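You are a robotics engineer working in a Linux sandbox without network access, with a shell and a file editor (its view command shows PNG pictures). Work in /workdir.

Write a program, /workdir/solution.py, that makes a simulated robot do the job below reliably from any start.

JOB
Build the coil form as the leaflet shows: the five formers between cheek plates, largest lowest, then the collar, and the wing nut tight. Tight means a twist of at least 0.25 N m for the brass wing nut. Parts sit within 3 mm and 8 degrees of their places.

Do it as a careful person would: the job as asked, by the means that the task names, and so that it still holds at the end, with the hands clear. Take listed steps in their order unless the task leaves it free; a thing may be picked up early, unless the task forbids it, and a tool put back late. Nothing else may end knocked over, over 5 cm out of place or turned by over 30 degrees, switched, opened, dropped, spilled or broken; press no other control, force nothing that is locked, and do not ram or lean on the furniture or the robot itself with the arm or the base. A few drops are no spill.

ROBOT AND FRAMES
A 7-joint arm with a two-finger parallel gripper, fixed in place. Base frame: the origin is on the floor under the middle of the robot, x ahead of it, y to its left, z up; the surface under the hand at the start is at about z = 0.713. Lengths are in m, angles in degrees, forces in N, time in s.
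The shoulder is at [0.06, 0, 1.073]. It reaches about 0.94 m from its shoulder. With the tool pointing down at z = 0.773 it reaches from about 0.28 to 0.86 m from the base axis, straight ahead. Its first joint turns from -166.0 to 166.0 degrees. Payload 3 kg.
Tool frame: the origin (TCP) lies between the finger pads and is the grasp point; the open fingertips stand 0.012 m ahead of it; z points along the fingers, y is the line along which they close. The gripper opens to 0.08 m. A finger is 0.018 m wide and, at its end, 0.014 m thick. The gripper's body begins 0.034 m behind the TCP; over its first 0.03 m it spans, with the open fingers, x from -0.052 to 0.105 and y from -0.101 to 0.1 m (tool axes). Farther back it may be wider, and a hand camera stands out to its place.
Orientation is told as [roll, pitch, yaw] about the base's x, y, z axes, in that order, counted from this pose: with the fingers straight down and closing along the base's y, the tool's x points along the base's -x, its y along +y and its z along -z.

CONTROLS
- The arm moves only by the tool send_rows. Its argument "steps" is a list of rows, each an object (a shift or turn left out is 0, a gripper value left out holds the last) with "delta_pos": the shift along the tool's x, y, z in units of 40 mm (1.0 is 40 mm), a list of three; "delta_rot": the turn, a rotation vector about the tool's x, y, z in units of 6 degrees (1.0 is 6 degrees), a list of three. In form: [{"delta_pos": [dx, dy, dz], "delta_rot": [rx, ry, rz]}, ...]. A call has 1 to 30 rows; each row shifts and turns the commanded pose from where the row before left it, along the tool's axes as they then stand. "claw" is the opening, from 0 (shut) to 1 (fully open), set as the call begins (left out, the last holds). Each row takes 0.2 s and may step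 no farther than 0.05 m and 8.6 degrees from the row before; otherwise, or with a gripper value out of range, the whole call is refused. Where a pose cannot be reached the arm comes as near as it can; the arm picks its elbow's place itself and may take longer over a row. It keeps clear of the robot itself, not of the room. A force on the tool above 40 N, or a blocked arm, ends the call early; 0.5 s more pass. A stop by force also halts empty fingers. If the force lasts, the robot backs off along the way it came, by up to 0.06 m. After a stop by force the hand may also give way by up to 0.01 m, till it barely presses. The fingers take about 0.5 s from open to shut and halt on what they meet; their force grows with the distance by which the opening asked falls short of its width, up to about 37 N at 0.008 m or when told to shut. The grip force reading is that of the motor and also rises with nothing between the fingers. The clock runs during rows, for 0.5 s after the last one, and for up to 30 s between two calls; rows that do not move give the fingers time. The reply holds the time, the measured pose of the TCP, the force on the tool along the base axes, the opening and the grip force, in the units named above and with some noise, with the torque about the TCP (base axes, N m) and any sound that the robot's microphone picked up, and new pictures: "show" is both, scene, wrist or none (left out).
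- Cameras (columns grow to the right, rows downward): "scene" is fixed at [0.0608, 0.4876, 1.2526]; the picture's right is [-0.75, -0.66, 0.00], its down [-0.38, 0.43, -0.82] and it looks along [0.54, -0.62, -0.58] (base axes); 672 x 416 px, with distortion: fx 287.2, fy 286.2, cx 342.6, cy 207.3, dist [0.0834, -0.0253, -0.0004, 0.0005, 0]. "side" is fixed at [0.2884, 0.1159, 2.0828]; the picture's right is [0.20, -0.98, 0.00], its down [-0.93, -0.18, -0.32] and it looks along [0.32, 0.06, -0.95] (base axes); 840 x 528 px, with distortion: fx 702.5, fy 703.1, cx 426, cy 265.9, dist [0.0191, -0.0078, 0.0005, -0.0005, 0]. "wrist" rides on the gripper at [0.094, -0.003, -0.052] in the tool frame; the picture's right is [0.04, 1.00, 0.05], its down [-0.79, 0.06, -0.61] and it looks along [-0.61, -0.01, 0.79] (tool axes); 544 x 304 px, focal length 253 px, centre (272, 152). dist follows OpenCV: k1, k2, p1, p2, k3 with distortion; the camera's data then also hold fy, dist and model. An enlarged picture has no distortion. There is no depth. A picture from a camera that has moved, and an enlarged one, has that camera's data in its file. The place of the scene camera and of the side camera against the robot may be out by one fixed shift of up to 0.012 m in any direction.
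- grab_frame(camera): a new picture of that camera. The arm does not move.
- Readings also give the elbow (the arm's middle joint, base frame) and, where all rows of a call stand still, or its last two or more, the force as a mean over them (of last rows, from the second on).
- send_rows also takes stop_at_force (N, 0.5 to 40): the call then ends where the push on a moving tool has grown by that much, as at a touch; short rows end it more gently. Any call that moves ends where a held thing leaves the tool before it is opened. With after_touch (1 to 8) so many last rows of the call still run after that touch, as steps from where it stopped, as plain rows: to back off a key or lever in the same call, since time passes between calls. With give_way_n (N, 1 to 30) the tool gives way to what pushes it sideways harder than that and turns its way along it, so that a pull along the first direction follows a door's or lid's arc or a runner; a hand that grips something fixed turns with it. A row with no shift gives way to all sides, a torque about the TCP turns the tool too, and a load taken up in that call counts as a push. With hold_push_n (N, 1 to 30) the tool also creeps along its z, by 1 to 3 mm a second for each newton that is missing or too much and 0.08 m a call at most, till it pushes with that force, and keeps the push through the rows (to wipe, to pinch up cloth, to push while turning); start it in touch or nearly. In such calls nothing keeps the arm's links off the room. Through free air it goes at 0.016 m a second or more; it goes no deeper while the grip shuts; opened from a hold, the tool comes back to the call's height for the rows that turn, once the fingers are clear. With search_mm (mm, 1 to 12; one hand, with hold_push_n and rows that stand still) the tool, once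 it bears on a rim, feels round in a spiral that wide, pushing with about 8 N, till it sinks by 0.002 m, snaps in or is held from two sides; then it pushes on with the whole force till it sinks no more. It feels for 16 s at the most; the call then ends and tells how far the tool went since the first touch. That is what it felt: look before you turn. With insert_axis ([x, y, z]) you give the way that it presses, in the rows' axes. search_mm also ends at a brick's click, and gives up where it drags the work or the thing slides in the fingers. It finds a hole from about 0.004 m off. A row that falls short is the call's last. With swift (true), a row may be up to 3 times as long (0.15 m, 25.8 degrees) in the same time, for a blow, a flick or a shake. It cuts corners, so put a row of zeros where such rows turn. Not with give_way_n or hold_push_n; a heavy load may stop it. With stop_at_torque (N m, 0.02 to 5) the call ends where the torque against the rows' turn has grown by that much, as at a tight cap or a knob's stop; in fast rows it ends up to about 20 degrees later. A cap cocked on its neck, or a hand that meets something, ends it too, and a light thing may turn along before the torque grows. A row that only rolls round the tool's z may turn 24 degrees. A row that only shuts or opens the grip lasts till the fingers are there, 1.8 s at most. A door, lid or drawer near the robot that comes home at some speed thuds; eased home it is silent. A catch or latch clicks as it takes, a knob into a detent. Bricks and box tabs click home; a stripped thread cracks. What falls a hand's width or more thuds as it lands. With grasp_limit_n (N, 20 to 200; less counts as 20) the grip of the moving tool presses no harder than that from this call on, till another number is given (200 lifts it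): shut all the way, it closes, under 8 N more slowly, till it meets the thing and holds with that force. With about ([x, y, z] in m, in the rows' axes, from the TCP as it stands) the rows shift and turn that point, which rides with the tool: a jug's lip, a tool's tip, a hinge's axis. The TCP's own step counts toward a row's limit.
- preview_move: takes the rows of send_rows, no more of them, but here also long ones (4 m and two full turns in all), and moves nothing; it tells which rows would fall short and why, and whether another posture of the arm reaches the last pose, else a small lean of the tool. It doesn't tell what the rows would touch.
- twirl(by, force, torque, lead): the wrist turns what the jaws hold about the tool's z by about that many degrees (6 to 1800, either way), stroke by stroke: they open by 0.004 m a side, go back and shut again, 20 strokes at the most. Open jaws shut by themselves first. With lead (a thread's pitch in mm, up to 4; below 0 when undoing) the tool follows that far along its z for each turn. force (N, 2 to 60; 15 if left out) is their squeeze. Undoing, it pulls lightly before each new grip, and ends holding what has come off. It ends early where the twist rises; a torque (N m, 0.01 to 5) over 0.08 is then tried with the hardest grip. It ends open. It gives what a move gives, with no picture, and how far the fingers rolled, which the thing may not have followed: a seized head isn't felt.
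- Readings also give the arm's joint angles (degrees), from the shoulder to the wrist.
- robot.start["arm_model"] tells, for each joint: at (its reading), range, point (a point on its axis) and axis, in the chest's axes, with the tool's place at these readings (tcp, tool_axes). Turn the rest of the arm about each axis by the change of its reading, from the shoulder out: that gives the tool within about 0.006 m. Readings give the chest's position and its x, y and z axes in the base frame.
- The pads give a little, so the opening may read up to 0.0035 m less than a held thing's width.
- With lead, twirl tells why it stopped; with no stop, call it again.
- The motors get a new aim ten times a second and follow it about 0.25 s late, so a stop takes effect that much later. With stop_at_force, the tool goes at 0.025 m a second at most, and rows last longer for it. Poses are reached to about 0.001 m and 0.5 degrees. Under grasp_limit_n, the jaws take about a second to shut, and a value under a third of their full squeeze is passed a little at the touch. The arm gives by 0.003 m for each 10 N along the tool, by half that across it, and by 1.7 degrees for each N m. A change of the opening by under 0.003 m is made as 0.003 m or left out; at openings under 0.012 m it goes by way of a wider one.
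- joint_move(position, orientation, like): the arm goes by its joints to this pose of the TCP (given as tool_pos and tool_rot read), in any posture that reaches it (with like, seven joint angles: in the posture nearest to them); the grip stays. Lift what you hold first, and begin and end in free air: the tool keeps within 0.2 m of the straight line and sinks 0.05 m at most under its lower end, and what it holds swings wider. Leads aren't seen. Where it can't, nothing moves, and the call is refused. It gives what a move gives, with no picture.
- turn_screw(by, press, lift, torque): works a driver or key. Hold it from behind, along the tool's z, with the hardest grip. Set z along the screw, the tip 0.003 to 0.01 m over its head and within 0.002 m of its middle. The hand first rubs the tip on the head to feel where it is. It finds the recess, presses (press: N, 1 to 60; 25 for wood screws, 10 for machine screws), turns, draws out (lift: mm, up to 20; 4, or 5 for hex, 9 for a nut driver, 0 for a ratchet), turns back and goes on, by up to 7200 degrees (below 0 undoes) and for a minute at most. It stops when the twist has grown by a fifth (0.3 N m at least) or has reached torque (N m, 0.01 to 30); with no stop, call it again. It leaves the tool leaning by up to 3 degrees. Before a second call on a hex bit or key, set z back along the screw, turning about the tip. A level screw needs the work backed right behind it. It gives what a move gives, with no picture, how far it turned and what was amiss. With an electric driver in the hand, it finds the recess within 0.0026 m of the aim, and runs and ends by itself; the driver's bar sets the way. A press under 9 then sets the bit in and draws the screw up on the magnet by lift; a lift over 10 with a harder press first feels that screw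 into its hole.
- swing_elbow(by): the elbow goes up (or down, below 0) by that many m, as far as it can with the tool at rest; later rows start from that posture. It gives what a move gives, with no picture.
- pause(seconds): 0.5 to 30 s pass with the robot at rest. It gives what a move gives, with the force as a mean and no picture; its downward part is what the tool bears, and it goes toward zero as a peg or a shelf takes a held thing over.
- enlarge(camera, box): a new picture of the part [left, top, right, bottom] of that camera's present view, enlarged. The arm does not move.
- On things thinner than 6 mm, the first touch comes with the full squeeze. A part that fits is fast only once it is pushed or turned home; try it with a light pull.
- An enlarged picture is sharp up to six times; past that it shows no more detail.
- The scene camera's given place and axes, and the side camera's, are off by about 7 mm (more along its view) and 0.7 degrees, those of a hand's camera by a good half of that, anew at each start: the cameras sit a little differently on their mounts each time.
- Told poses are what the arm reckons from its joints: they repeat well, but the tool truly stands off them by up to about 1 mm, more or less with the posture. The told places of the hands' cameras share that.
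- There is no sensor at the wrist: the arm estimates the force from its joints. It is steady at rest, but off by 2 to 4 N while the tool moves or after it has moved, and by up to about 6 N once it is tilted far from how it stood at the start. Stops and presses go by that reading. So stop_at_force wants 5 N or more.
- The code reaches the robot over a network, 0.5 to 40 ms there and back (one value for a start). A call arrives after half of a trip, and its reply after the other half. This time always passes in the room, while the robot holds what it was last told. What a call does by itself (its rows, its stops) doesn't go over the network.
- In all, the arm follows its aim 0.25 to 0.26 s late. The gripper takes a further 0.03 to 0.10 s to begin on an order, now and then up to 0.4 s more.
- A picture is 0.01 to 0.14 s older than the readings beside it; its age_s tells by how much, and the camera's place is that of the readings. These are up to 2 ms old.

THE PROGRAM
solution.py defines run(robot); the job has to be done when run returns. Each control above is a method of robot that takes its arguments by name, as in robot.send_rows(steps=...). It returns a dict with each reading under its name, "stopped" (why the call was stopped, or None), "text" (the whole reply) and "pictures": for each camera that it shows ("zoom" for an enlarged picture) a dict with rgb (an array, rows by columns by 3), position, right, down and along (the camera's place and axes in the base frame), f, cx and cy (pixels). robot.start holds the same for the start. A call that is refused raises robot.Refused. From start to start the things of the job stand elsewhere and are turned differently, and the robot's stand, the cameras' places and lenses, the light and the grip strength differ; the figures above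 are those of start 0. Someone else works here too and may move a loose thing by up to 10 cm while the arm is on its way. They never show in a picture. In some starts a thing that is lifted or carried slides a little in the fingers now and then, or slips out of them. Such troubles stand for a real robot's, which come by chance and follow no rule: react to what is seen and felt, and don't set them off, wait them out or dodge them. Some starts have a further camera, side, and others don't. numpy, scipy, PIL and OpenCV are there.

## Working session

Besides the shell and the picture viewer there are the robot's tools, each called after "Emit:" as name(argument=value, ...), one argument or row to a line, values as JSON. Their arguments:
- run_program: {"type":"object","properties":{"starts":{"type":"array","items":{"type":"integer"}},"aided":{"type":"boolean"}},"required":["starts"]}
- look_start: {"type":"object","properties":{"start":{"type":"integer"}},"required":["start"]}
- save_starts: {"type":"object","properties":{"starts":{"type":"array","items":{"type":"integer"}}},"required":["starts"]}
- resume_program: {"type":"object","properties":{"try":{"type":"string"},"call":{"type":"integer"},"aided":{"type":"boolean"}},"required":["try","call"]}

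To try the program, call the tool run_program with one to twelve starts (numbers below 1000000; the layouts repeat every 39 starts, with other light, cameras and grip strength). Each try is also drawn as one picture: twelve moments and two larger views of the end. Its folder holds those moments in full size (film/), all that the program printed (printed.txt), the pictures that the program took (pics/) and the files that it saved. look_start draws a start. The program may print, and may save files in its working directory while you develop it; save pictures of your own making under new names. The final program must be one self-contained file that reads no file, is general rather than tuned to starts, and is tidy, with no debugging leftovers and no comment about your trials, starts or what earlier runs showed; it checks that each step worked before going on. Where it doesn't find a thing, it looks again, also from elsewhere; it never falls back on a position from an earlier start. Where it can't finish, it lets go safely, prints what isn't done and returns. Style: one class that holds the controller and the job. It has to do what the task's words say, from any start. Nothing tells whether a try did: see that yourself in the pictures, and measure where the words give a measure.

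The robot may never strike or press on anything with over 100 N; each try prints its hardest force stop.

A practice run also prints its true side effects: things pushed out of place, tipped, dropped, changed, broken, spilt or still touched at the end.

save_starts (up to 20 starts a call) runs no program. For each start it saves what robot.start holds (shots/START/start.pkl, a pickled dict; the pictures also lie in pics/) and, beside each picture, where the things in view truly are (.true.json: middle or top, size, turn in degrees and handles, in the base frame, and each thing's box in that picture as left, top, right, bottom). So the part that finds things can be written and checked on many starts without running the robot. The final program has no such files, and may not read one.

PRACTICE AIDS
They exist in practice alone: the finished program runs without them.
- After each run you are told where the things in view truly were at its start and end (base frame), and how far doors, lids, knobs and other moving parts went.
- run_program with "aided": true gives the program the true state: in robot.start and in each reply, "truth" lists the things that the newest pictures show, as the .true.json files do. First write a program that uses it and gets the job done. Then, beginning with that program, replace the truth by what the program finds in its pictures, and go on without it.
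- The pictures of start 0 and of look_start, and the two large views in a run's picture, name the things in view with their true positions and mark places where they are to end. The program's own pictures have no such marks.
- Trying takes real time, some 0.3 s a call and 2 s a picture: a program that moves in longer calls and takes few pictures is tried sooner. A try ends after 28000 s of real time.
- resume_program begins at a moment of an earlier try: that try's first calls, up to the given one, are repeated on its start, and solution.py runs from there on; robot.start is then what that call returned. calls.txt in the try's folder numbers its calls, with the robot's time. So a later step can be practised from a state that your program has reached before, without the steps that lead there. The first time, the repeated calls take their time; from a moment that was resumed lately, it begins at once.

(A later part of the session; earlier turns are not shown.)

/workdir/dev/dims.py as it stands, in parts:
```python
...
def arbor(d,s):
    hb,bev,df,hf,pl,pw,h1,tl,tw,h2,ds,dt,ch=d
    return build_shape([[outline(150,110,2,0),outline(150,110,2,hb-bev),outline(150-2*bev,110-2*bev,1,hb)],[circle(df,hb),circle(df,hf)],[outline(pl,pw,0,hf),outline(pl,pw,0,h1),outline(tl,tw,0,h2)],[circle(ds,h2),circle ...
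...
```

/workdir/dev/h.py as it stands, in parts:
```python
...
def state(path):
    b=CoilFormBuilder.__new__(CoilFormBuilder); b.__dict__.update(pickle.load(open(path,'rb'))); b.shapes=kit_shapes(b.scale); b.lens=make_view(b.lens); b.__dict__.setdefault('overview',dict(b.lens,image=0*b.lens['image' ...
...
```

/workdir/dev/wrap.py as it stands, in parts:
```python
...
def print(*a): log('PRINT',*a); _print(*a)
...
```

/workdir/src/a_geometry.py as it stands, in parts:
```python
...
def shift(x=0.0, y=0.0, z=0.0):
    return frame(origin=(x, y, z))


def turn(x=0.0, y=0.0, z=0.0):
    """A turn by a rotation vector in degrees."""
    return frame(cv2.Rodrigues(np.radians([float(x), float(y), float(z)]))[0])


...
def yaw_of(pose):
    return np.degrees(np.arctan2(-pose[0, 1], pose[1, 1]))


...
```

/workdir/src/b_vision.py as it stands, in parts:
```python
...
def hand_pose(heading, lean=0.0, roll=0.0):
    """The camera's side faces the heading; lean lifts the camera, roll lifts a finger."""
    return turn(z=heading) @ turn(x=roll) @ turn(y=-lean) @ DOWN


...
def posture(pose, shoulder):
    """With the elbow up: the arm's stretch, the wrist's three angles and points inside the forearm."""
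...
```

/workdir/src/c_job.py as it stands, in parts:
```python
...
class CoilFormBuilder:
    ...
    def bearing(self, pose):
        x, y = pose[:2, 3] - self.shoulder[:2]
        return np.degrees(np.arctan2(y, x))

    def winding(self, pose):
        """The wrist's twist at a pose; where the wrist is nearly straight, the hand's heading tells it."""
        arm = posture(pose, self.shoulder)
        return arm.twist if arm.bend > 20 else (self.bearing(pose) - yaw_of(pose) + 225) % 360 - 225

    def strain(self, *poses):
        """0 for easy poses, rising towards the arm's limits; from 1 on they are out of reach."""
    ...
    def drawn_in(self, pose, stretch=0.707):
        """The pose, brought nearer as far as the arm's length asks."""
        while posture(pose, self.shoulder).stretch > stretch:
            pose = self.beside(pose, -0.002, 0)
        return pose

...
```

```bash
cd /workdir && sed -n 480,800p src/c_job.py
```

```text
    def grips(self, kind, pose):
        """Ways to hold a part, as (cost, pose of the tool in the part's frame, width held)."""
        size, rolls, laid_out = MM * self.scale, {0: 0}, self.laid_out(kind, pose)
        tips = 0.0015 if laid_out and kind != NUT else 0.0025  # their height over the part's underside
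        if kind in SLABS:
            length, width, radius, _ = np.multiply(SLABS[kind], size)
            flat = length / 2 - radius - 0.009
            ways = [(abs(lean - 20) / 60 + max(0.0, back - flat) * 60, end, back, lean)
                    for end in (0, 180) for lean in range(-10, 41, 10)
                    for back in (0.004, 0.4 * flat, 0.7 * flat, flat, flat + 0.006)]
        elif kind == COLLAR:
            width = 32 * size
            ways = [(abs(lean - 10) / 60, end, 0.002, lean)
                    for end in range(0, 360, 20) for lean in (0, 10, 25)]
        else:
            width, ways = 18 * size, [(0, end, 0, 0) for end in (0, 180)]
        if kind == PLATE:
            tips = -0.0065 if laid_out else 0.0003
        if kind == PLATE and abs(pose[2, 1]) > 0.07:
            # At a leaning plate one finger goes as deep as its low edge, the other down to the board.
            step = max(0.0, self.over_bench(BOARD_TOP) - lowest(self.shapes[kind], pose))
            roll = np.degrees(pose[2, 1] - np.copysign(step / (width + 0.016), pose[2, 1]))
            rolls = {0: 0.8, roll.clip(-14, 14): 0}
        for (cost, end, back, lean), (roll, extra) in itertools.product(ways, rolls.items()):
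            height = tips + tip_depth(lean) - width / 2 * abs(np.radians(roll))
            tool = turn(x=-roll) @ turn(z=end) @ shift(-back, 0, height) @ hand_pose(0, lean)
            yield cost + extra, tool, width

    def release_height(self, grip):
        """How far over its seat a part so held must be let go, for the post to clear the hand."""
        heights, depth = np.arange(0, 0.13, 0.002), 0.0
        for half, top in [(8, SHOULDER), (-8, SHOULDER), (4, STUD_TOP), (-4, STUD_TOP)]:
            points = carry(grip, box((half * MM * self.scale,), (0,), heights))
            met = [outside(faces, points) < 0.003 for faces in hand_shape(80)["solids"]]
            free = heights[np.any(met, 0)].min(initial=heights[-1])
            depth = max(depth, self.on_arbor(top)[2, 3] - free - self.seat(len(self.stack))[2, 3])
        return depth

    def seat_for(self, kind, grip):
        """Of the poses in which a part fits its seat, the easiest with this grip: (strain, pose)."""
        seat, lift = self.seat(len(self.stack)), self.on_arbor(STUD_TOP + 25)[2, 3]
        seats = [seat @ turn(z=spin) for spin in range(0, 360, 180 if kind in SLABS else 30)]

        def ease(pose):
            tool = pose @ inverse(grip)
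            twist = posture(tool, self.shoulder).twist - (START_TWIST if kind == NUT else 0)
            return self.strain(tool, shift(z=lift - pose[2, 3]) @ tool) + abs(twist) / 3000

        return min([(ease(pose), pose) for pose in seats], key=lambda choice: choice[0])

    def doubt(self, tool):
        """About how many of the fingers come down where a finger was when a grip went wrong."""
        tips = box((0,), (-0.03, 0.03), (0.012,))
        return sum(np.exp(-((carry(tool, tips)[:, None] - carry(other, tips)) ** 2).sum(2) / 0.012 ** 2).sum()
                   for other in self.barred)

    def clutter(self, thing, points):
        """How much shows at some points by a part that lies oddly, such as battens or a board's rim."""
        if self.laid_out(thing["kind"], thing["pose"]) and not self.barred:
            return 0.0
        back, eye = inverse(thing["pose"]), self.overview["camera"][:3, 3]
        own = [hidden(faces, carry(back, points), carry(back, eye), 0.003)
               for faces in self.shapes[thing["kind"]]["solids"]]
        return 8 * np.mean(sample(self.overview, project(self.overview, points)[None]) * ~np.any(own, 0))

    def risk(self, thing, tool, width):
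        """How likely the fingers, on either side of a width, are to come down on something."""
        across = width / 2 + np.linspace(0.004, 0.02, 9)
        soles = box(np.linspace(-0.011, 0.011, 12), np.r_[across, -across], (0.009,))
        return self.doubt(tool) + self.clutter(thing, carry(tool, soles))

    def plan_grip(self, thing, pose=None):
        """The best way to take a part to the arbor: (cost, tool in the part's frame, width, opening)."""
        kind, pose = thing["kind"], thing["pose"] if pose is None else pose
        ways, best = [], (np.inf, None, None, None)
        for cost, tool, width in self.grips(kind, pose) if tilt_of(pose) < 45 else []:
            strain = self.strain(pose @ tool)
            if strain < 1:
                strain = max(strain, self.seat_for(kind, inverse(tool))[0])
            if strain < 1 and self.doubt(pose @ tool) < 1.5:
                fall = max(0.0, self.release_height(inverse(tool)) - 0.015)
                ways.append((cost + strain + fall * 30 + self.risk(thing, pose @ tool, width), tool, width))
        obstacles = self.obstacles(pose, thing)
        for cost, tool, width in sorted(ways, key=lambda way: way[0]):
            if cost < best[0]:
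                room = gap((hand_shape(round(width / MM)), pose @ tool), obstacles)
                cost += max(0.0, 0.008 - room) ** 2 * 8e4
                if room > 0.0015 and cost < best[0]:
                    best = cost, tool, width, width + min(max(room, 0.003), 0.012)
        return best

    def close_in(self, thing, tool, opening):
        """Brings the fingers just over a part, with a last look at it; gives the tool's pose at it."""
        before, planned = thing["pose"], thing["pose"] @ tool
        self.travel(self.drawn_in(self.raised(planned)), claw=opening / 0.08)
        met = self.touch(shift(z=0.045) @ planned, 12)
        if not met and (not self.confirm(thing, [self.closeup]) or apart(before, thing["pose"]) > 0.005
                        or np.linalg.norm(rotation_vector(thing["pose"] @ inverse(before))) > 7):
            raise RuntimeError(f"the {thing['kind']} is not where it was")
        goal = thing["pose"] @ tool
        if tilt_of(before) > 45:  # then the hand's height and lean go by what the part lies on
            goal = shift(*(goal - planned)[:2, 3]) @ planned
        self.barred.append(goal)
        if met or self.touch(shift(z=0.018) @ goal, 12):
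            raise RuntimeError(f"something is in the way over the {thing['kind']}")
        self.settle(shift(z=0.018) @ goal)
        return goal

    def grasp(self, thing, tool, width, opening):
        """Grips a part and lifts it a little."""
        kind, goal = thing["kind"], self.close_in(thing, tool, opening)
        if self.touch(goal):
            tips = box((-0.009, 0.009), (-width / 2, width / 2), (0.012,))
            heights = carry(inverse(thing["pose"]) @ self.aim, tips)[:, 2].reshape(2, 2)
            bite = self.shapes[kind]["height"] - heights.min(0).max()
            if self.aim[2, 3] - goal[2, 3] > 0.004 and (kind == NUT or bite < 0.003):
                raise RuntimeError(f"the fingers landed on something beside the {kind}")
            self.move(shift(z=0.0008) @ self.aim)  # so that the fingertips do not scrape as they close
        grip = inverse(self.tool()) @ thing["pose"]
        grip[1, 3] = -grip[1, 2] * self.shapes[kind]["height"] / 2  # the fingers centre it
        self.jaws(0)
        if abs(self.reading["grip_width"] + 0.001 - width) > 0.0028:
            self.jaws(opening)
            raise RuntimeError(f"the fingers did not close on the {kind}")
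        self.forget(thing)
        self.homes.setdefault(kind, thing["pose"])
        self.held, self.barred = dict(thing, grip=grip, width=width, opening=opening, tries=0), []
        if self.touch(shift(z=0.025) @ self.aim, 12):
            raise RuntimeError(f"the {kind} did not come up freely")

    def choose(self, kind):
        """Finds the handiest part of a kind, checks on its neighbours and measures it from two sides."""
        def awkwardness(thing):
            pose = thing["pose"]
            covered = gap((self.shapes[kind], shift(z=0.005) @ pose), self.obstacles(pose, thing)) < -0.001
            in_the_way = apart(pose, self.arbor) <= 0.09
            return not in_the_way, covered, self.plan_grip(thing)[0] - 2 * self.laid_out(kind, pose)

        for _ in range(3):
            self.search(kind, 1)
            if not self.known(kind):
                break
            thing = min(self.known(kind), key=awkwardness)
            self.survey(thing["pose"], kind)
            if any(thing is other for other in self.loose) and self.confirm(thing):
                self.move(self.drawn_in(self.beside(self.aim, 0, 0.12)))
                if self.confirm(thing, [self.closeup]):
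                    return thing
        raise RuntimeError(f"the {kind} was not found")

    def fetch(self, kind):
        """Picks up a part of a kind, first righting it or sliding it if it lies badly."""
        for _ in range(5):
            thing = self.choose(kind)
            if len(self.barred) % 4 == 3 and self.slide(thing):
                continue
            cost, *way = self.plan_grip(thing)
            if cost < np.inf:
                return self.grasp(thing, *way)
            right = self.tip_nut if kind == NUT else self.topple
            if not (right(thing) or self.slide(thing)):
                self.barred = []
                break
        raise RuntimeError(f"the {kind} cannot be gripped as it lies")

    # ------------------------------------------------------------ parts that lie badly

    def presses(self, kind, pose):
        """Ways to set the fingertips on a part's top, as (cost, tool in the part's frame, opening)."""
        half = self.shapes[kind]["corners"].max(0) / [1, 1, 2]

        def extent(direction):
            return (half / (abs(direction) + 1e-6)).min()

        top = carry(pose, UP * half) + UP * extent(pose[2, :3])
        outward = unit((pose - self.arbor)[:3, 3] * [1, 1, 0])
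        outward *= min(half[1], extent(outward @ pose[:3, :3])) / 2
        leans = (-12, 0, 20, 30, 40) if kind == PLATE else (-12, 0, 20, 30, 40, 50)
        for heading, lean, out in itertools.product(range(0, 360, 15), leans, (0, 1)):
            tool = shift(*top + out * outward) @ hand_pose(heading, lean)
            tool = inverse(pose) @ tool @ shift(0.009 * np.sign(lean), 0, -0.012)
            room = extent(tool[:3, 1]) if kind in SLABS else 0
            opening = np.clip(2 * room - 0.024 - 0.02 * out, 0.004, 0.07)
            yield (0.07 - opening) * 10 + out + (lean > 40), tool, opening

    def slides(self, thing):
        """Where a part could be slid to, as (cost, new pose)."""
        kind, pose = thing["kind"], thing["pose"]
        shape, obstacles = self.shapes[kind], self.obstacles(pose, thing)
        spins, pulls, far = (0, 20, 40, 70), (12, 25, 45, 75), 60
        if kind == PLATE and self.laid_out(kind, pose):
            spins, pulls, far = (0, 15, 30), (0, 7, 20), 12  # it had best stay on its battens
        # After each failure another way comes first, and ever more strongly.
        ways, urge = np.roll(range(-180, 180, 45), 3 * len(self.barred)), 1 + len(self.barred) ** 2 / 2
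        for spin, pull, way in itertools.product({*spins, *np.negative(spins)}, pulls, ways):
            goal = spun(self.beside(pose, *carry(turn(z=way), [pull * MM, 0, 0])[:2]), spin)
            halfway = between(pose, goal, 0.5)
            room = min(gap((shape, goal), obstacles), gap((shape, halfway), obstacles) + 0.003, 0.003)
            effort = abs(spin) / 60 + pull / far + 3 * self.clutter(thing, carry(goal, shape["edges"][:, 0]))
            yield effort + urge * ((0.003 - room) * 400 + (way != ways[0])), goal

    def plan_slide(self, thing):
        """How to slide a part to where it can be gripped: (cost, tool in its frame, opening, new pose)."""
        kind, pose = thing["kind"], thing["pose"]
        obstacles = self.obstacles(pose, thing)
        plan_righting = self.plan_tip if kind == NUT else self.plan_topple
        plan_next = self.plan_grip if tilt_of(pose) < 45 else plan_righting

        def fits(tool, opening):
            return self.strain(tool) < 1 and gap((hand_shape(round(opening / MM)), tool), obstacles) > 0

        hands = sorted(self.presses(kind, pose), key=lambda hand: hand[0] + self.strain(pose @ hand[1]))
        hands = [(cost, tool, opening) for cost, tool, opening in hands if fits(pose @ tool, opening)]
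        best = np.inf, None, None, None
        for cost, goal in sorted(self.slides(thing), key=lambda slide: slide[0])[:120 if hands else 0]:
            if cost < best[0]:  # as a last resort, a long slide with no grip after it will do
                cost += min(plan_next(thing, goal)[0], 10 - 40 * apart(pose, goal))
            for effort, tool, opening in hands if cost < best[0] else []:
                total = cost + effort + self.strain(pose @ tool, goal @ tool)
                path = (between(pose, goal, share) @ tool for share in (1, 0.75, 0.5, 0.25))
                if total < best[0] and all(fits(step, opening) for step in path):
                    best = total, tool, opening, goal
        return best

    def slide(self, thing):
        """Slides and turns a part with the fingertips on its top; False if there is no way to."""
        cost, tool, opening, goal = self.plan_slide(thing)
        if cost < np.inf:
            start = self.close_in(thing, tool, opening)
            if not self.touch(shift(z=-0.012) @ start):
                raise RuntimeError(f"the top of the {thing['kind']} is not where it was seen")
            self.forget(thing)
            press = shift(z=self.aim[2, 3] - start[2, 3] - 0.002)
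            self.advance(press @ start, press @ goal @ tool, stride=0.004, swing=3, stop_at_force=25)
            self.move(shift(z=0.02) @ self.aim)
        return cost < np.inf

    def plan_topple(self, thing, pose):
        """How to take a part that stands on edge by its faces: (cost, tool in the part's frame)."""
        length, width, thickness = np.ptp(self.shapes[thing["kind"]]["corners"], axis=0)
        ridge = shift(*carry(pose, unit(pose[2, :3] * [1, 1, 0]) * width / 2 + UP * thickness / 2))
        ridge = ridge @ turn(z=np.degrees(np.arctan2(-pose[0, 2], pose[1, 2])))
        obstacles, best = self.obstacles(pose, thing), (np.inf, None)
        for end, lean, back in itertools.product((0, 180), range(-10, 41, 10), (0, (length - width) / 2)):
            tool = ridge @ turn(z=end) @ shift(-back, 0, tip_depth(lean) - 0.009) @ hand_pose(0, lean)
            cost = self.strain(tool) + self.doubt(tool) + abs(lean) / 60 + back * 20
            if (tilt_of(pose) > 45 and cost < best[0] and self.strain(tool) < 1
                    and gap((hand_shape(30), tool), obstacles) > 0.001):
                best = cost, inverse(pose) @ tool
        return best

    def clearing(self):
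        """A free spot on the formers' board, amid the places from which formers have been taken."""
        places = [self.homes[kind] for kind in FORMERS if kind in self.homes] or [self.homes[PLATE]]
        return shift(*np.mean(places, 0)[:2, 3], self.over_bench(BOARD_TOP))

    def leaning(self, kind, grip):
        """A pose on the free spot from which a part held by its faces lies down flat."""
        shape, spot = self.shapes[kind], self.clearing()
        obstacles, choices = self.obstacles(spot), []
        for spin, lean, roll, extra in itertools.product(range(0, 360, 30), (0, 20), (35, -35), (0, 0.015)):
            tool = spun(spot, spin) @ hand_pose(0, lean, roll) @ shift(*-grip[:3, 3])
            bottom = lowest(shape, tool @ grip)
            fall = max(0.0, bottom - lowest(hand_shape(30), tool) + 0.002) + extra
            tool = shift(z=spot[2, 3] + fall - bottom) @ tool
            room = min(gap((hand_shape(30), tool), obstacles), gap((shape, spun(spot, spin)), obstacles) / 2)
            cost = self.strain(tool) + fall * 40 + abs((tool @ grip)[2, 0]) - min(room, 0.005) * 400
            choices.append(((self.strain(tool) >= 1, cost), tool @ grip))
        return min(choices, key=lambda choice: choice[0])[1]

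    def topple(self, thing):
        """Lays flat a part that stands on edge; False if there is no way to."""
        cost, tool = self.plan_topple(thing, thing["pose"])
        if cost < np.inf:
            self.grasp(thing, tool, self.shapes[thing["kind"]]["height"], 0.028)
            self.put_down(self.leaning(thing["kind"], self.held["grip"]))
        return cost < np.inf

    def floor_under(self, bottom):
        """The height of the bench or the board, if a part whose bottom is seen so high lies on one."""
        levels = [z for z in map(self.over_bench, (0, BOARD_TOP)) if abs(z - bottom) < 0.004]
        return levels[0] if levels else bottom - 0.002

    def plan_tip(self, nut, pose):
        """How to tip a lying nut towards its foot: (cost, tool in its frame, its pose on a clear spot)."""
        shape, tilt, best = self.shapes[NUT], tilt_of(pose), (np.inf, None, None)
        wings = shift(*carry(pose, [0, 0, 0.015 * self.scale]))
        wings = wings @ turn(z=np.degrees(np.arctan2(pose[1, 0], pose[0, 0])) - np.copysign(90, pose[2, 1]))
        clear, floor = self.clearing(), self.floor_under(lowest(shape, pose))
        # Let go at a tilt of 30 degrees it falls on its foot; at more it lies ready for another go.
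        for side, lean, left in itertools.product((1, -1), (-12, 5, 25), (30, 85, 120, tilt)):
            tool = wings @ hand_pose(90 - 90 * side, lean) @ shift(lean / 4 * MM, 0, -0.012)
            tool[2, 3] = floor + tip_depth(lean) + 0.0006
            if (tilt > 45 and -13 < lean + side * (tilt - left) < 52 and self.doubt(tool) < 1
                    and gap((hand_shape(55), tool), self.obstacles(pose, nut)) > 0.001):
                for heading in range(0, 360, 30):
                    tipped = clear @ turn(z=heading) @ turn(y=left - tilt) @ inverse(wings) @ pose
                    tipped = shift(z=clear[2, 3] - lowest(shape, tipped)) @ tipped
                    strains = [self.strain(tool), self.strain(tipped @ inverse(pose) @ tool),
                               self.strain(clear @ hand_pose(heading, -12)) if left > 45 else 0]
                    cost = sum(strains) + left / 30 + max(5, lean) / 15 + self.risk(nut, tool, 0.044)
                    if max(strains) < 1 and cost < best[0]:
                        best = cost, inverse(pose) @ tool, tipped
        return best

    def tip_nut(self, nut):
        """Takes a lying nut by the tips of its wings and stands it up; False if there is no way to."""
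        cost, tool, tipped = self.plan_tip(nut, nut["pose"])
        if cost < np.inf:
            self.grasp(nut, tool, 0.044 * self.scale, 0.044 * self.scale + 0.013)
            self.put_down(tipped)
        return cost < np.inf

    # ------------------------------------------------------------ the part in the hand

    def put_down(self, pose):
        """Sets the held part down at a pose and lets go."""
        tool = pose @ inverse(self.held["grip"])
        self.travel(self.drawn_in(self.raised(tool)))
        landed = self.touch(shift(z=0.02) @ tool, 10)
```

```bash
cd /workdir && sed -n 800,1060p src/c_job.py
```

```text
        landed = self.touch(shift(z=0.02) @ tool, 10)
        part, self.held = self.held, None  # from here on it may turn in the fingers as it likes
        self.last_seen[part["kind"]] = pose
        if not landed:
            self.touch(shift(z=-0.002) @ tool, 6)
        self.jaws(part["opening"])
        drawn_back = self.aim @ shift(z=-0.015)
        self.move(drawn_back, shift(z=0.02) @ drawn_back, stride=0.008)

    def measure_grip(self):
        """Sees how the part now lies between the fingers."""
        kind, expected = self.held["kind"], self.tool() @ self.held["grip"]
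        for sunk in (0, 0.003, 0.006):
            pose = self.inspect(kind, shift(z=-sunk) @ expected, 0.008, 18 if kind == NUT else 0)
            if pose is not None:
                # One picture tells the distance of a small part poorly, and what slides, slides downward.
                pose = pose if kind in SLABS else self.plumb(pose, expected)
                self.held["grip"], self.unseen = inverse(self.tool()) @ pose, 0
                return
        # If a fresh grip has not helped, the camera sees too little of the part, and it is fitted by feel.
        self.unseen += 1
        if self.unseen <= TRIES_PER_GRIP:
            raise RuntimeError(f"the {kind} is not seen in the fingers")

    def let_go(self, opening):
        self.held = None
        self.jaws(opening)

    def slipped(self):
        return self.reading["grip_width"] < max(self.held["width"] - 0.006, 0.0015)

    # ------------------------------------------------------------ stacking

    def line_up(self):
        """Holds the part exactly over the stud; gives the tool's pose with the part in its seat."""
        seat = inverse(self.arbor) @ self.seat_for(self.held["kind"], self.held["grip"])[1]
        self.check_arbor(seat @ inverse(self.held["grip"]))
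        seat = self.arbor @ seat
        depth = self.on_arbor(STUD_TOP)[2, 3] - seat[2, 3]
        self.move(self.raised(seat @ inverse(self.held["grip"])))
        self.measure_grip()
        self.settle(shift(z=depth + 0.004) @ seat @ inverse(self.held["grip"]))
        return seat @ inverse(self.held["grip"])

    def thread_on(self):
        """Lowers the part down the post as far as the hand can follow, and lets go."""
        kind, seated = self.held["kind"], self.line_up()
        goal = shift(z=max(0.0005, self.release_height(self.held["grip"]))) @ seated
        if kind in SLABS:
            self.pass_shoulder(goal)
        for aside in (0, 0, 0) if kind in SLABS else (0, 1.2, -2.4):
            if aside:
                self.settle(shift(z=0.003) @ self.tool() @ shift(aside * MM))
            goal[:2, 3] = self.tool()[:2, 3]
            if not self.touch(goal, 8) or self.aim[2, 3] < goal[2, 3] + 0.005:
                break
        else:
            if kind == COLLAR:
                raise RuntimeError("the collar did not go over the stud")
        self.let_go(self.held["width"] + 0.012)
        self.astray = True
        self.move(self.raised(self.aim))
        if not self.accept(kind):
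            raise RuntimeError(f"the {kind} is not in its seat")

    def pass_shoulder(self, deepest):
        """Eases the part over the top of the post, wriggling it if it catches there."""
        def down_to(height):
            sink = self.on_arbor(height)[2, 3] - (deepest @ self.held["grip"])[2, 3]
            return shift(z=max(0.0, sink)) @ deepest

        if self.touch(down_to(SHOULDER + 5), 8):
            raise RuntimeError(f"the {self.held['kind']} did not go over the stud")
        goal = down_to(SHOULDER - 3)
        part = goal @ self.held["grip"]
        self.move(goal, stride=0.002)
        for radius in (0.8, 1.5, None):
            self.measure_grip()
            pose = self.tool() @ self.held["grip"]
            if pose[2, 3] < part[2, 3] + 0.002 and tilt_of(pose) < 3:
                return
            if radius and tilt_of(pose) < 3:
                ring = [nudged(part, radius * np.array([np.cos(a), np.sin(a), 0, 0, 0, 1.5 * np.sin(2 * a)]))
                        for a in np.radians(range(0, 360, 45))]
                self.move(*[pose @ inverse(part) @ goal for pose in ring], goal)
        raise RuntimeError(f"the {self.held['kind']} did not go over the post")

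    def accept(self, kind):
        """Counts a part as stacked if it is seen in its seat."""
        seat = self.seat(len(self.stack))
        pose = self.inspect(kind, seat, 0.004, 0)
        if (pose is None or apart(pose, seat) > 0.0025 or abs((pose - seat)[2, 3]) > 0.0035
                or tilt_of(pose) > 4):
            return False
        self.stack.append(kind)
        self.astray = False
        return True

    def trace_part(self, kind):
        """Finds a part that has left the hand: in its seat, caught on the arbor or on the bench."""
        self.check_arbor(inverse(self.arbor) @ self.on_arbor(STUD_TOP + 40)
                         @ hand_pose(self.bearing(self.arbor) - yaw_of(self.arbor) + 180, 10))
        if kind != NUT and self.accept(kind):
            return
        seat = self.seat(len(self.stack))
        perches = [(self.on_arbor(SHOULDER + 2), 0.008), (self.on_arbor(STUD_TOP), 0.008)]
        for perch, half in perches + [(seat, 0.048)] * (kind != PLATE):
            pose = self.inspect(kind, perch, half, 90)
            if pose is not None and pose[2, 3] > seat[2, 3] - 0.003:
                self.loose.append({"kind": kind, "pose": pose})
                break
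        else:
            self.search(kind, len(self.known(kind)) + self.missing()[kind])
        self.astray = False

    # ------------------------------------------------------------ the wing nut

    def screwed(self, tool, degrees):
        """A pose carried round the stud and down its thread."""
        return self.arbor @ shift(z=-LEAD * degrees / 360) @ turn(z=-degrees) @ inverse(self.arbor) @ tool

    def start_nut(self):
        """Sets the nut on the stud and turns it till a light pull shows that the thread holds it."""
        if not self.touch(self.line_up(), 6):
            raise RuntimeError("the wing nut missed the stud")
        start = self.aim
        for _ in range(3):
            self.move(*[self.screwed(shift(z=-0.002) @ start, angle) for angle in range(0, 201, 50)])
            before = self.tool()
            self.move(shift(z=0.0025) @ before)
            if self.tool()[2, 3] < before[2, 3] + 0.0015:
                self.let_go(0.06)
                self.stack.append(NUT)
                self.nut_height = self.on_arbor(STUD_TOP - 2)[2, 3]
                return
            self.move(*[self.screwed(shift(z=0.001) @ start, angle) for angle in (100, 0)])
        raise RuntimeError("the wing nut did not take the thread")

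    def regrip_nut(self):
        """Winds the open hand back, sees how the nut stands and grips its hub."""
        hub = shift(z=0.003 + tip_depth(0)) @ DOWN
        ready = upright(self.seat_for(NUT, inverse(hub))[1], self.nut_height)
        if apart(self.aim, ready) > 0.005:
            self.travel(ready @ hub, claw=0.75)
        over = shift(z=0.03) @ ready @ hub
        self.move(shift(z=over[2, 3] - self.aim[2, 3]) @ self.aim, over)
        seen = self.inspect(NUT, ready, 0.006, 90)
        if seen is None:
            raise RuntimeError("the wing nut is not seen on the stud")
        self.nut_height = self.plumb(seen, ready)[2, 3]
        nut = shift(*ready[:2, 3], self.nut_height) @ turn(z=yaw_of(seen))
        nut = min((nut, spun(nut, 180)), key=lambda pose: abs(posture(pose @ hub, self.shoulder).twist + 90))
        self.settle(shift(z=0.012) @ nut @ hub)
        if self.touch(nut @ hub):
            self.move(shift(z=0.0015) @ self.aim)
        self.jaws(0)
        if abs(self.reading["grip_width"] - 0.017 * self.scale) > 0.003:
            raise RuntimeError("the fingers did not close on the wing nut's hub")

    def try_twist(self):
        """Turns the nut on a little and lets go; gives its twist, as the fall in the torque read."""
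        self.jaws(0)
        self.move(self.screwed(self.aim, 6))
        twist = self.reading["ft_torque"][2]
        self.jaws(0.06)
        return twist - self.reading["ft_torque"][2]

    def tighten(self):
        """Runs the nut down stroke by stroke, till it sits on the collar and resists firmly."""
        for _ in range(40):
            self.regrip_nut()
            stroke = 65 - posture(self.aim, self.shoulder).twist
            down = self.nut_height < self.seat(ORDER.index(NUT))[2, 3] + 0.003
            self.advance(self.screwed(self.aim, stroke), swing=6 if down else 12, stop_at_torque=0.4)
            for _ in range(5):
                twist = self.try_twist()
                if twist >= TIGHT and down:
                    return
                if twist >= TIGHT:
                    raise RuntimeError("the wing nut jams before it is down")
                if twist < 0.12:
                    break
        raise RuntimeError("the wing nut does not get tight")

    # ------------------------------------------------------------ the job

    def recover(self):
        """Gets the hand clear after a step that did not work."""
        if self.held:
            self.jaws(0)
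            if self.reading["grip_width"] < 0.0015:
                self.last_seen[self.held["kind"]] = self.tool()
                self.held, self.astray = None, True
            elif self.slipped():  # it has only turned, and is to be set down
                self.held.update(width=self.reading["grip_width"], tries=TRIES_PER_GRIP)
        if NUT in self.stack:
            self.jaws(0.06)
        if not self.advance(self.raised(self.aim), stride=0.02):
            nearer = self.beside(self.aim, -0.03, 0)
            self.advance(nearer, self.raised(self.beside(nearer, -0.05, 0)), stride=0.01)

    def persist(self, step, *arguments):
        """Runs a step, and runs it afresh if it does not work."""
        for attempt in range(1, ATTEMPTS + 1):
            try:
                if attempt > 1:
                    self.recover()
                return step(*arguments)
            except self.troubles as trouble:
                if attempt == ATTEMPTS:
                    raise
                print(f"Trying again: {trouble}.")

    def add(self, index):
        """Puts the part with this number in the order on the arbor."""
        kind = ORDER[index]
        if self.astray:
            self.trace_part(kind)
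        if len(self.stack) > index:
            return
        if self.held and (self.held["tries"] >= TRIES_PER_GRIP or tilt_of(self.held["pose"]) > 45
                          or self.seat_for(kind, self.held["grip"])[0] >= 1):
            self.put_down(self.held["pose"])
        if not self.held:
            self.fetch(kind)
        self.held["tries"] += 1
        if kind == NUT:
            self.start_nut()
        else:
            self.thread_on()

    def give_up(self, trouble):
        """Tells what is not done, sets down what is held and takes the hand clear."""
        left = [f"fit the {kind}" for kind in ORDER[len(self.stack):]] + ["tighten the wing nut"]
        print(f"Stopped, as {trouble}. Not done: {', '.join(left)}.")
        self.recover()
        if self.held:
            self.put_down(self.held["pose"])
            self.recover()

    def build(self):
        try:
            self.persist(self.calibrate)
            for index in range(len(ORDER)):
                self.persist(self.add, index)
            self.persist(self.tighten)
        except self.troubles as trouble:
            self.give_up(trouble)
        else:
            print("The coil form is built and the wing nut is tight.")
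            self.overlook(self.arbor)


def run(robot):
    builder = CoilFormBuilder(robot)
    try:
        builder.build()
    except builder.troubles as trouble:
        print(f"The hand did not get well clear: {trouble}.")
```

```bash
cd /workdir && cat dev/h.py | head -60; ls dev; ls /tmp/*.py 2>/dev/null | tail -20; ls -t /tmp/*.py | head -3
```

```text
import os; os.environ['OPENBLAS_NUM_THREADS']='1'
import pickle,sys,time,glob; sys.path[:0]=['/workdir/dev']
from common import load,data,DS,montage,lab
exec(''.join(open('/workdir/src/%s.py'%n).read() for n in('a_geometry','b_vision','c_job')))
np.set_printoptions(suppress=True,linewidth=200,precision=1)
def P(p): return None if p is None else '%s y%.1f t%.1f'%(p[:3,3]*1e3,yaw_of(p),tilt_of(p))
def state(path):
    b=CoilFormBuilder.__new__(CoilFormBuilder); b.__dict__.update(pickle.load(open(path,'rb'))); b.shapes=kit_shapes(b.scale); b.lens=make_view(b.lens); b.__dict__.setdefault('overview',dict(b.lens,image=0*b.lens['image'][...,0])); return b
def draw(view,shape,pose,im=None,col=(255,0,255)):
    im=view['rgb'][...,::-1].copy() if im is None else im; Q,T=seen_edges(shape,pose,view['camera'][:3,3],view['covers'])
    for u in project(view,carry(pose,Q)):
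        if abs(u).max()<5000: cv2.circle(im,tuple(int(a*16) for a in u),10,col,-1,cv2.LINE_AA,4)
    return im
def fitcase(path):
    kind,p0,p,views,scale,tool=pickle.load(open(path,'rb'))
    views=[dict(v,image=make_view(v)['image']) for v in views]
    kind=[k for k in kit_shapes(scale) if k.startswith(kind)][0]
    return kind,p0,p,views,scale,tool
S=np.array([.06,0,1.073])
import json
def pic(path):
    j=json.load(open(path[:-4]+'.json')); j=j.get('camera',j) if isinstance(j.get('camera'),dict) else j
    return make_view(dict(j,rgb=cv2.imread(path)[...,::-1].copy()))
a.png
arb1.pkl
arb11.pkl
arb15.pkl
arb18.pkl
arb31.pkl
arb37.pkl
arb4.pkl
arb7.pkl
b.png
c.png
cal0.pkl
cal0.py
clear.py
colours.py
common.py
dims.py
dims2.py
dims3.py
ed.py
eng0.py
fing.py
h.py
l.sh
lib0.py
m0.png
m1.png
m2.png
m3.png
marg.py
mk.sh
mont.py
replay.py
res.sh
sc.png
spike.py
sum.sh
t1.py
t10.py
t11.py
t12.py
t13.py
t14.py
t15.py
t2.py
t3.py
t4.py
t6.py
t7.py
t8.py
t9.py
tails.py
wb.py
wrap.py
wrap0.py
x1.py
x2.py
xdrop.py
xres.py
/tmp/c1.py
/tmp/e.py
/tmp/e1.py
/tmp/e2.py
/tmp/e3.py
/tmp/e4.py
/tmp/e5.py
/tmp/e6.py
/tmp/e7.py
/tmp/e8.py
/tmp/t.py
/tmp/t2.py
/tmp/xres.py
/tmp/t.py
/tmp/e.py
/tmp/t2.py
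```

```bash
cd /workdir && cat > /tmp/w.py <<'E'
exec(open('/workdir/dev/h.py').read())
b=state('runs/071_start2043/ov/st65.pkl')
rng=np.random.default_rng(0)
cases=[]
while len(cases)<4000:
    r=rng.uniform(.35,.8); a=rng.uniform(-60,110)
    p=shift(*b.shoulder[:2],b.arbor[2,3]+rng.uniform(.02,.16))@turn(z=a)@shift(r)@hand_pose(rng.uniform(0,360),rng.uniform(-12,45))
    if b.strain(p)<1:
        cases.append([(posture(q,b.shoulder),(b.bearing(q)-yaw_of(q))) for q in (p,b.drawn_in(shift(z=.045)@p),b.drawn_in(shift(z=.16)@p))])
for th,cut in [(-99,225),(0,225),(3,225),(5,225),(8,225),(10,225),(20,225),(20,200),(8,215)]:
    w=lambda arm,h: arm.twist if arm.bend>th else (h+cut)%360-cut
    bad=sum(max(abs(w(*c[0])-w(*c[1])),abs(w(*c[0])-w(*c[2])))>150 for c in cases)
    wrong=sum(abs(w(*c[0])-c[0][0].twist)>150 for c in cases)
    far=sum(abs((w(*q)-q[1]+180)%360-180)>80 for c in cases for q in c)
    print(th,cut,bad,wrong,far)
E
python /tmp/w.py
```

```text
-99 225 17 0 89
0 225 11 0 88
3 225 5 0 87
5 225 4 0 86
8 225 1 0 83
10 225 0 0 81
20 225 26 36 62
20 200 2 2 62
8 215 1 0 83
```

```bash
cd /workdir && sed -i 's/return arm.twist if arm.bend > 20 else/return arm.twist if arm.bend > 10 else/' src/c_job.py && sed -i 's/default_rng(0)/default_rng(5)/; s/<4000/<9000/; s/for th,cut in .*/for th,cut in [(-99,225),(5,225),(8,225),(9,225),(10,225),(12,225)]:/' /tmp/w.py && python /tmp/w.py; cat dev/mk.sh; sed -n 1,80p dev/wrap.py
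```

```text
-99 225 32 0 211
5 225 7 0 205
8 225 5 0 199
9 225 2 0 197
10 225 3 3 194
12 225 9 9 187
cd /workdir; cat src/a_geometry.py src/b_vision.py src/c_job.py "$@" > solution.py; python -m py_compile solution.py

# ======== development wrapper
import pickle,time,os,sys,traceback
np.set_printoptions(suppress=True,linewidth=200,precision=1)
LOG=open('log.txt','w'); T0=time.time(); os.makedirs('ov',exist_ok=True); NFIT=[0]; CALLS=[0]; CLOCK=[0]
def log(*a):
    LOG.write('%d %.0f '%(CALLS[0],CLOCK[0])+' '.join(str(x) for x in a)+'\n'); LOG.flush()
_print=print
def print(*a): log('PRINT',*a); _print(*a)
def P(p): return None if p is None else '%s y%.1f t%.1f'%(p[:3,3]*1e3,yaw_of(p),tilt_of(p))
def draw(view,shape,pose):
    im=view['rgb'][...,::-1].copy(); Q,T=seen_edges(shape,pose,view['camera'][:3,3],view['covers'])
    for u in project(view,carry(pose,Q)):
        if abs(u).max()<5000: cv2.circle(im,tuple(int(a*16) for a in u),10,(255,0,255),-1,cv2.LINE_AA,4)
    return im
strip=lambda v:{k:a for k,a in v.items() if k not in('image','field')}
_fit=fit; _locate=locate
def fit(shape,pose,views,*a,**k):
    s,p=_fit(shape,pose,views,*a,**k); who=sys._getframe(1).f_code.co_name
    return (s,p) if who in('locate','<genexpr>') or (who=='spot_arbor' and s>.6) else note(shape,pose,views,s,p,who)
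def locate(shape,pose,views,*a):
    s,p=_locate(shape,pose,views,*a); x=''
    if agreement(shape,p,views)>.5: x='share %.2f'%colour_share(shape,p,views[0])
    return (s,p) if sys._getframe(1).f_code.co_name=='scan_for_nut' else note(shape,pose,views,s,p,sys._getframe(2).f_code.co_name,x)
_leaning=locate_leaning
def locate_leaning(shape,pose,views):
    s,p=_leaning(shape,pose,views)
    return note(shape,pose,views,s,p,'LEANING') if s else (s,p)
def note(shape,pose,views,s,p,who,x=""):
    NFIT[0]+=1
    kind=[n for n,h in B[0].shapes.items() if h is shape]; kind=kind[0].split()[0] if kind else '?'
    LAST[0]=s
    log('  fit',NFIT[0],who,kind,'%.2f'%s,'d',(p[:3,3]-pose[:3,3])*1e3,rotation_vector(p@inverse(pose)),x)
    cv2.imwrite('ov/%03d_%s_%s.jpg'%(NFIT[0],who,kind),np.vstack([draw(v,shape,p) for v in views]),[1,85])
    if s<.6 or who in KEEP: pickle.dump((kind,pose,p,[dict(strip(v),covers=[({'solids':c['solids']},q) for c,q in v['covers']]) for v in views],B[0].scale,B[0].tool()),open('ov/%03d.pkl'%NFIT[0],'wb'))
    return s,p
B=[None]; LAST=[0]; KEEP=('measure_grip',)
class Spy:
    def __init__(s,r): s.r=r; s.start=r.start; s.Refused=r.Refused; s.truth=[]
    def __getattr__(s,n):
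        def f(**k):
            CALLS[0]+=1; r=getattr(s.r,n)(**k); CLOCK[0]=r.get('time_s',CLOCK[0])
            if r.get('truth'): s.truth=r['truth']
            if 'tool_pos' in r:
                extra=[l for l in r['text'].split('\n') if l.split(':')[0] not in('time_s','tool_pos','tool_rot','wrist_force','ft_torque','grip_width','finger_force','joint angles','elbow','chest position','chest axes') and not l.startswith(('joints allow','mean force','stops so far'))]
                o={a:b for a,b in k.items() if a!='steps'}
                if n!='swing_elbow' and (extra or r['stopped'] or set(o)-{'claw'} or o.get('claw')==0): log('  call',n,o,np.array(r['tool_pos'])*1e3,'F',r['wrist_force'],'Tz',r['ft_torque'][2],'w',r['grip_width'],'q7',r['joint angles'][6],' | '.join(extra)[:260])
            return r
        return f
class Dev(CoilFormBuilder):
    def save(s,name): pickle.dump({k:v for k,v in s.__dict__.items() if k!='robot'},open(name+'.pkl','wb')); log('SAVED',name)
    def calibrate(s):
        super().calibrate(); log('CAL',P(s.arbor),'s %.4f'%s.scale,s.mount[:3,3]*1e3,rotation_vector(s.mount).round(2).tolist(),'real %.0f'%(time.time()-T0))
    def add(s,kind):
        log('ADD',len(s.stack),ORDER[kind],'real %.0f cpu %.0f'%(time.time()-T0,time.process_time()))
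        s.save('st%d'%CALLS[0]); super().add(kind)
    def save(s,name): pickle.dump({k:v for k,v in s.__dict__.items() if k not in('robot','shapes','reading','troubles')}|{'lens':strip(s.lens)},open('ov/'+name+'.pkl','wb'))
    def grasp(s,thing,tool,width,opening):
        log(' grasp',thing['kind'],P(thing['pose']),'tool',P(tool),'open %.1f'%((opening-width)*1e3),'fall %.0f'%(s.release_height(inverse(tool))*1e3),np.array(posture(thing['pose']@tool,s.shoulder)[:4])*[1e3,1,1,1]); super().grasp(thing,tool,width,opening)
    def candidates(s,kind,*a):
        t=time.process_time(); c=super().candidates(kind,*a)
        if kind==NUT: log('  nutc',len(c),'%.1fs'%(time.process_time()-t),[P(p) for p in c if s.vacant(kind,p)][:4])
        return c
    def plan_slide(s,thing):
        t0=time.process_time(); c,t,o,g=super().plan_slide(thing); log(' drag','%.2f'%c,P(thing['pose']),'to',P(g),'tool',P(t),o,'%.1fs'%(time.process_time()-t0)); return c,t,o,g
    def topple(s,t):
        c,a=s.plan_topple(t,t['pose']); log(' topple','%.2f'%c,P(t['pose']),a is not None and P(t['pose']@a)); return super().topple(t)
    def leaning(s,k,g):
        t0=time.process_time(); p=super().leaning(k,g); log(' leaning',P(p),'home',P(s.homes[k]),'tool',P(p@inverse(g)),'fall %.0f'%((lowest(s.shapes[k],p)-s.clearing()[2,3])*1e3),'%.1fs'%(time.process_time()-t0)); return p
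    def try_twist(s):
        t=super().try_twist(); log('  twist','%.2f'%t,'h %.1f'%((s.nut_height-s.seat(12)[2,3])*1e3)); return t
    def advance(s,*g,**k):
        ok=super().advance(*g,**k); q=s.reading['joint angles']; p=posture(s.tool(),s.shoulder)
        if abs(q[4])>100 or abs(q[6]-p[3])>45: log('  WOUND',q,np.array(p[:4]))
        return ok
    def recover(s):
        s.robot.grab_frame(camera='scene'); log('  TRUTH',[(e['name'].split()[0],*[round(x*1e3) for x in e['centre']],e['yaw'],e['tilt']) for e in s.robot.truth if 'leaflet' not in e['name']]); super().recover()
    def survey(s,spot,kinds=()):
        super().survey(spot,kinds); log(' survey',spot[:2,3]*1e3,'missing',dict(s.missing()))
def resume(robot,path):
```

```bash
cd /workdir && sed -i 's/return arm.twist if arm.bend > 10 else/return arm.twist if arm.bend > 9 else/' src/c_job.py && sh dev/mk.sh dev/wrap.py && awk 'length>110{print FILENAME": "FNR}' src/*.py; tail -12 dev/wrap.py; python -c "
print([39*k+l for k,l in [(3001,12),(3002,15),(3003,1),(3004,22)]])"
```

```text
    if 'homes' not in b.__dict__:
        import re
        b.homes={}
        for l in open(os.path.dirname(os.path.dirname(path))+'/log.txt'):
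            m=re.match(r'(\d+) \d+ +grasp ([a-z ]+) \[([^\]]*)\] y(\S+)',l)
            if m and int(m[1])<int(os.path.basename(path)[2:-4]): b.homes.setdefault(m[2],shift(*np.array(m[3].split(),float)*MM)@turn(z=float(m[4])))
    b.reading=b.robot.send_rows(steps=[{}]); return b
def run(robot):
    b=B[0]=Dev(Spy(robot))
    try: b.build()
    except Exception: log(traceback.format_exc()); _print('CRASH')
    b.robot.grab_frame(camera='scene'); b.save('end'); log('END',b.stack and len(b.stack),'real %.0f cpu %.0f'%(time.time()-T0,time.process_time()))
[117051, 117093, 117118, 117178]
```

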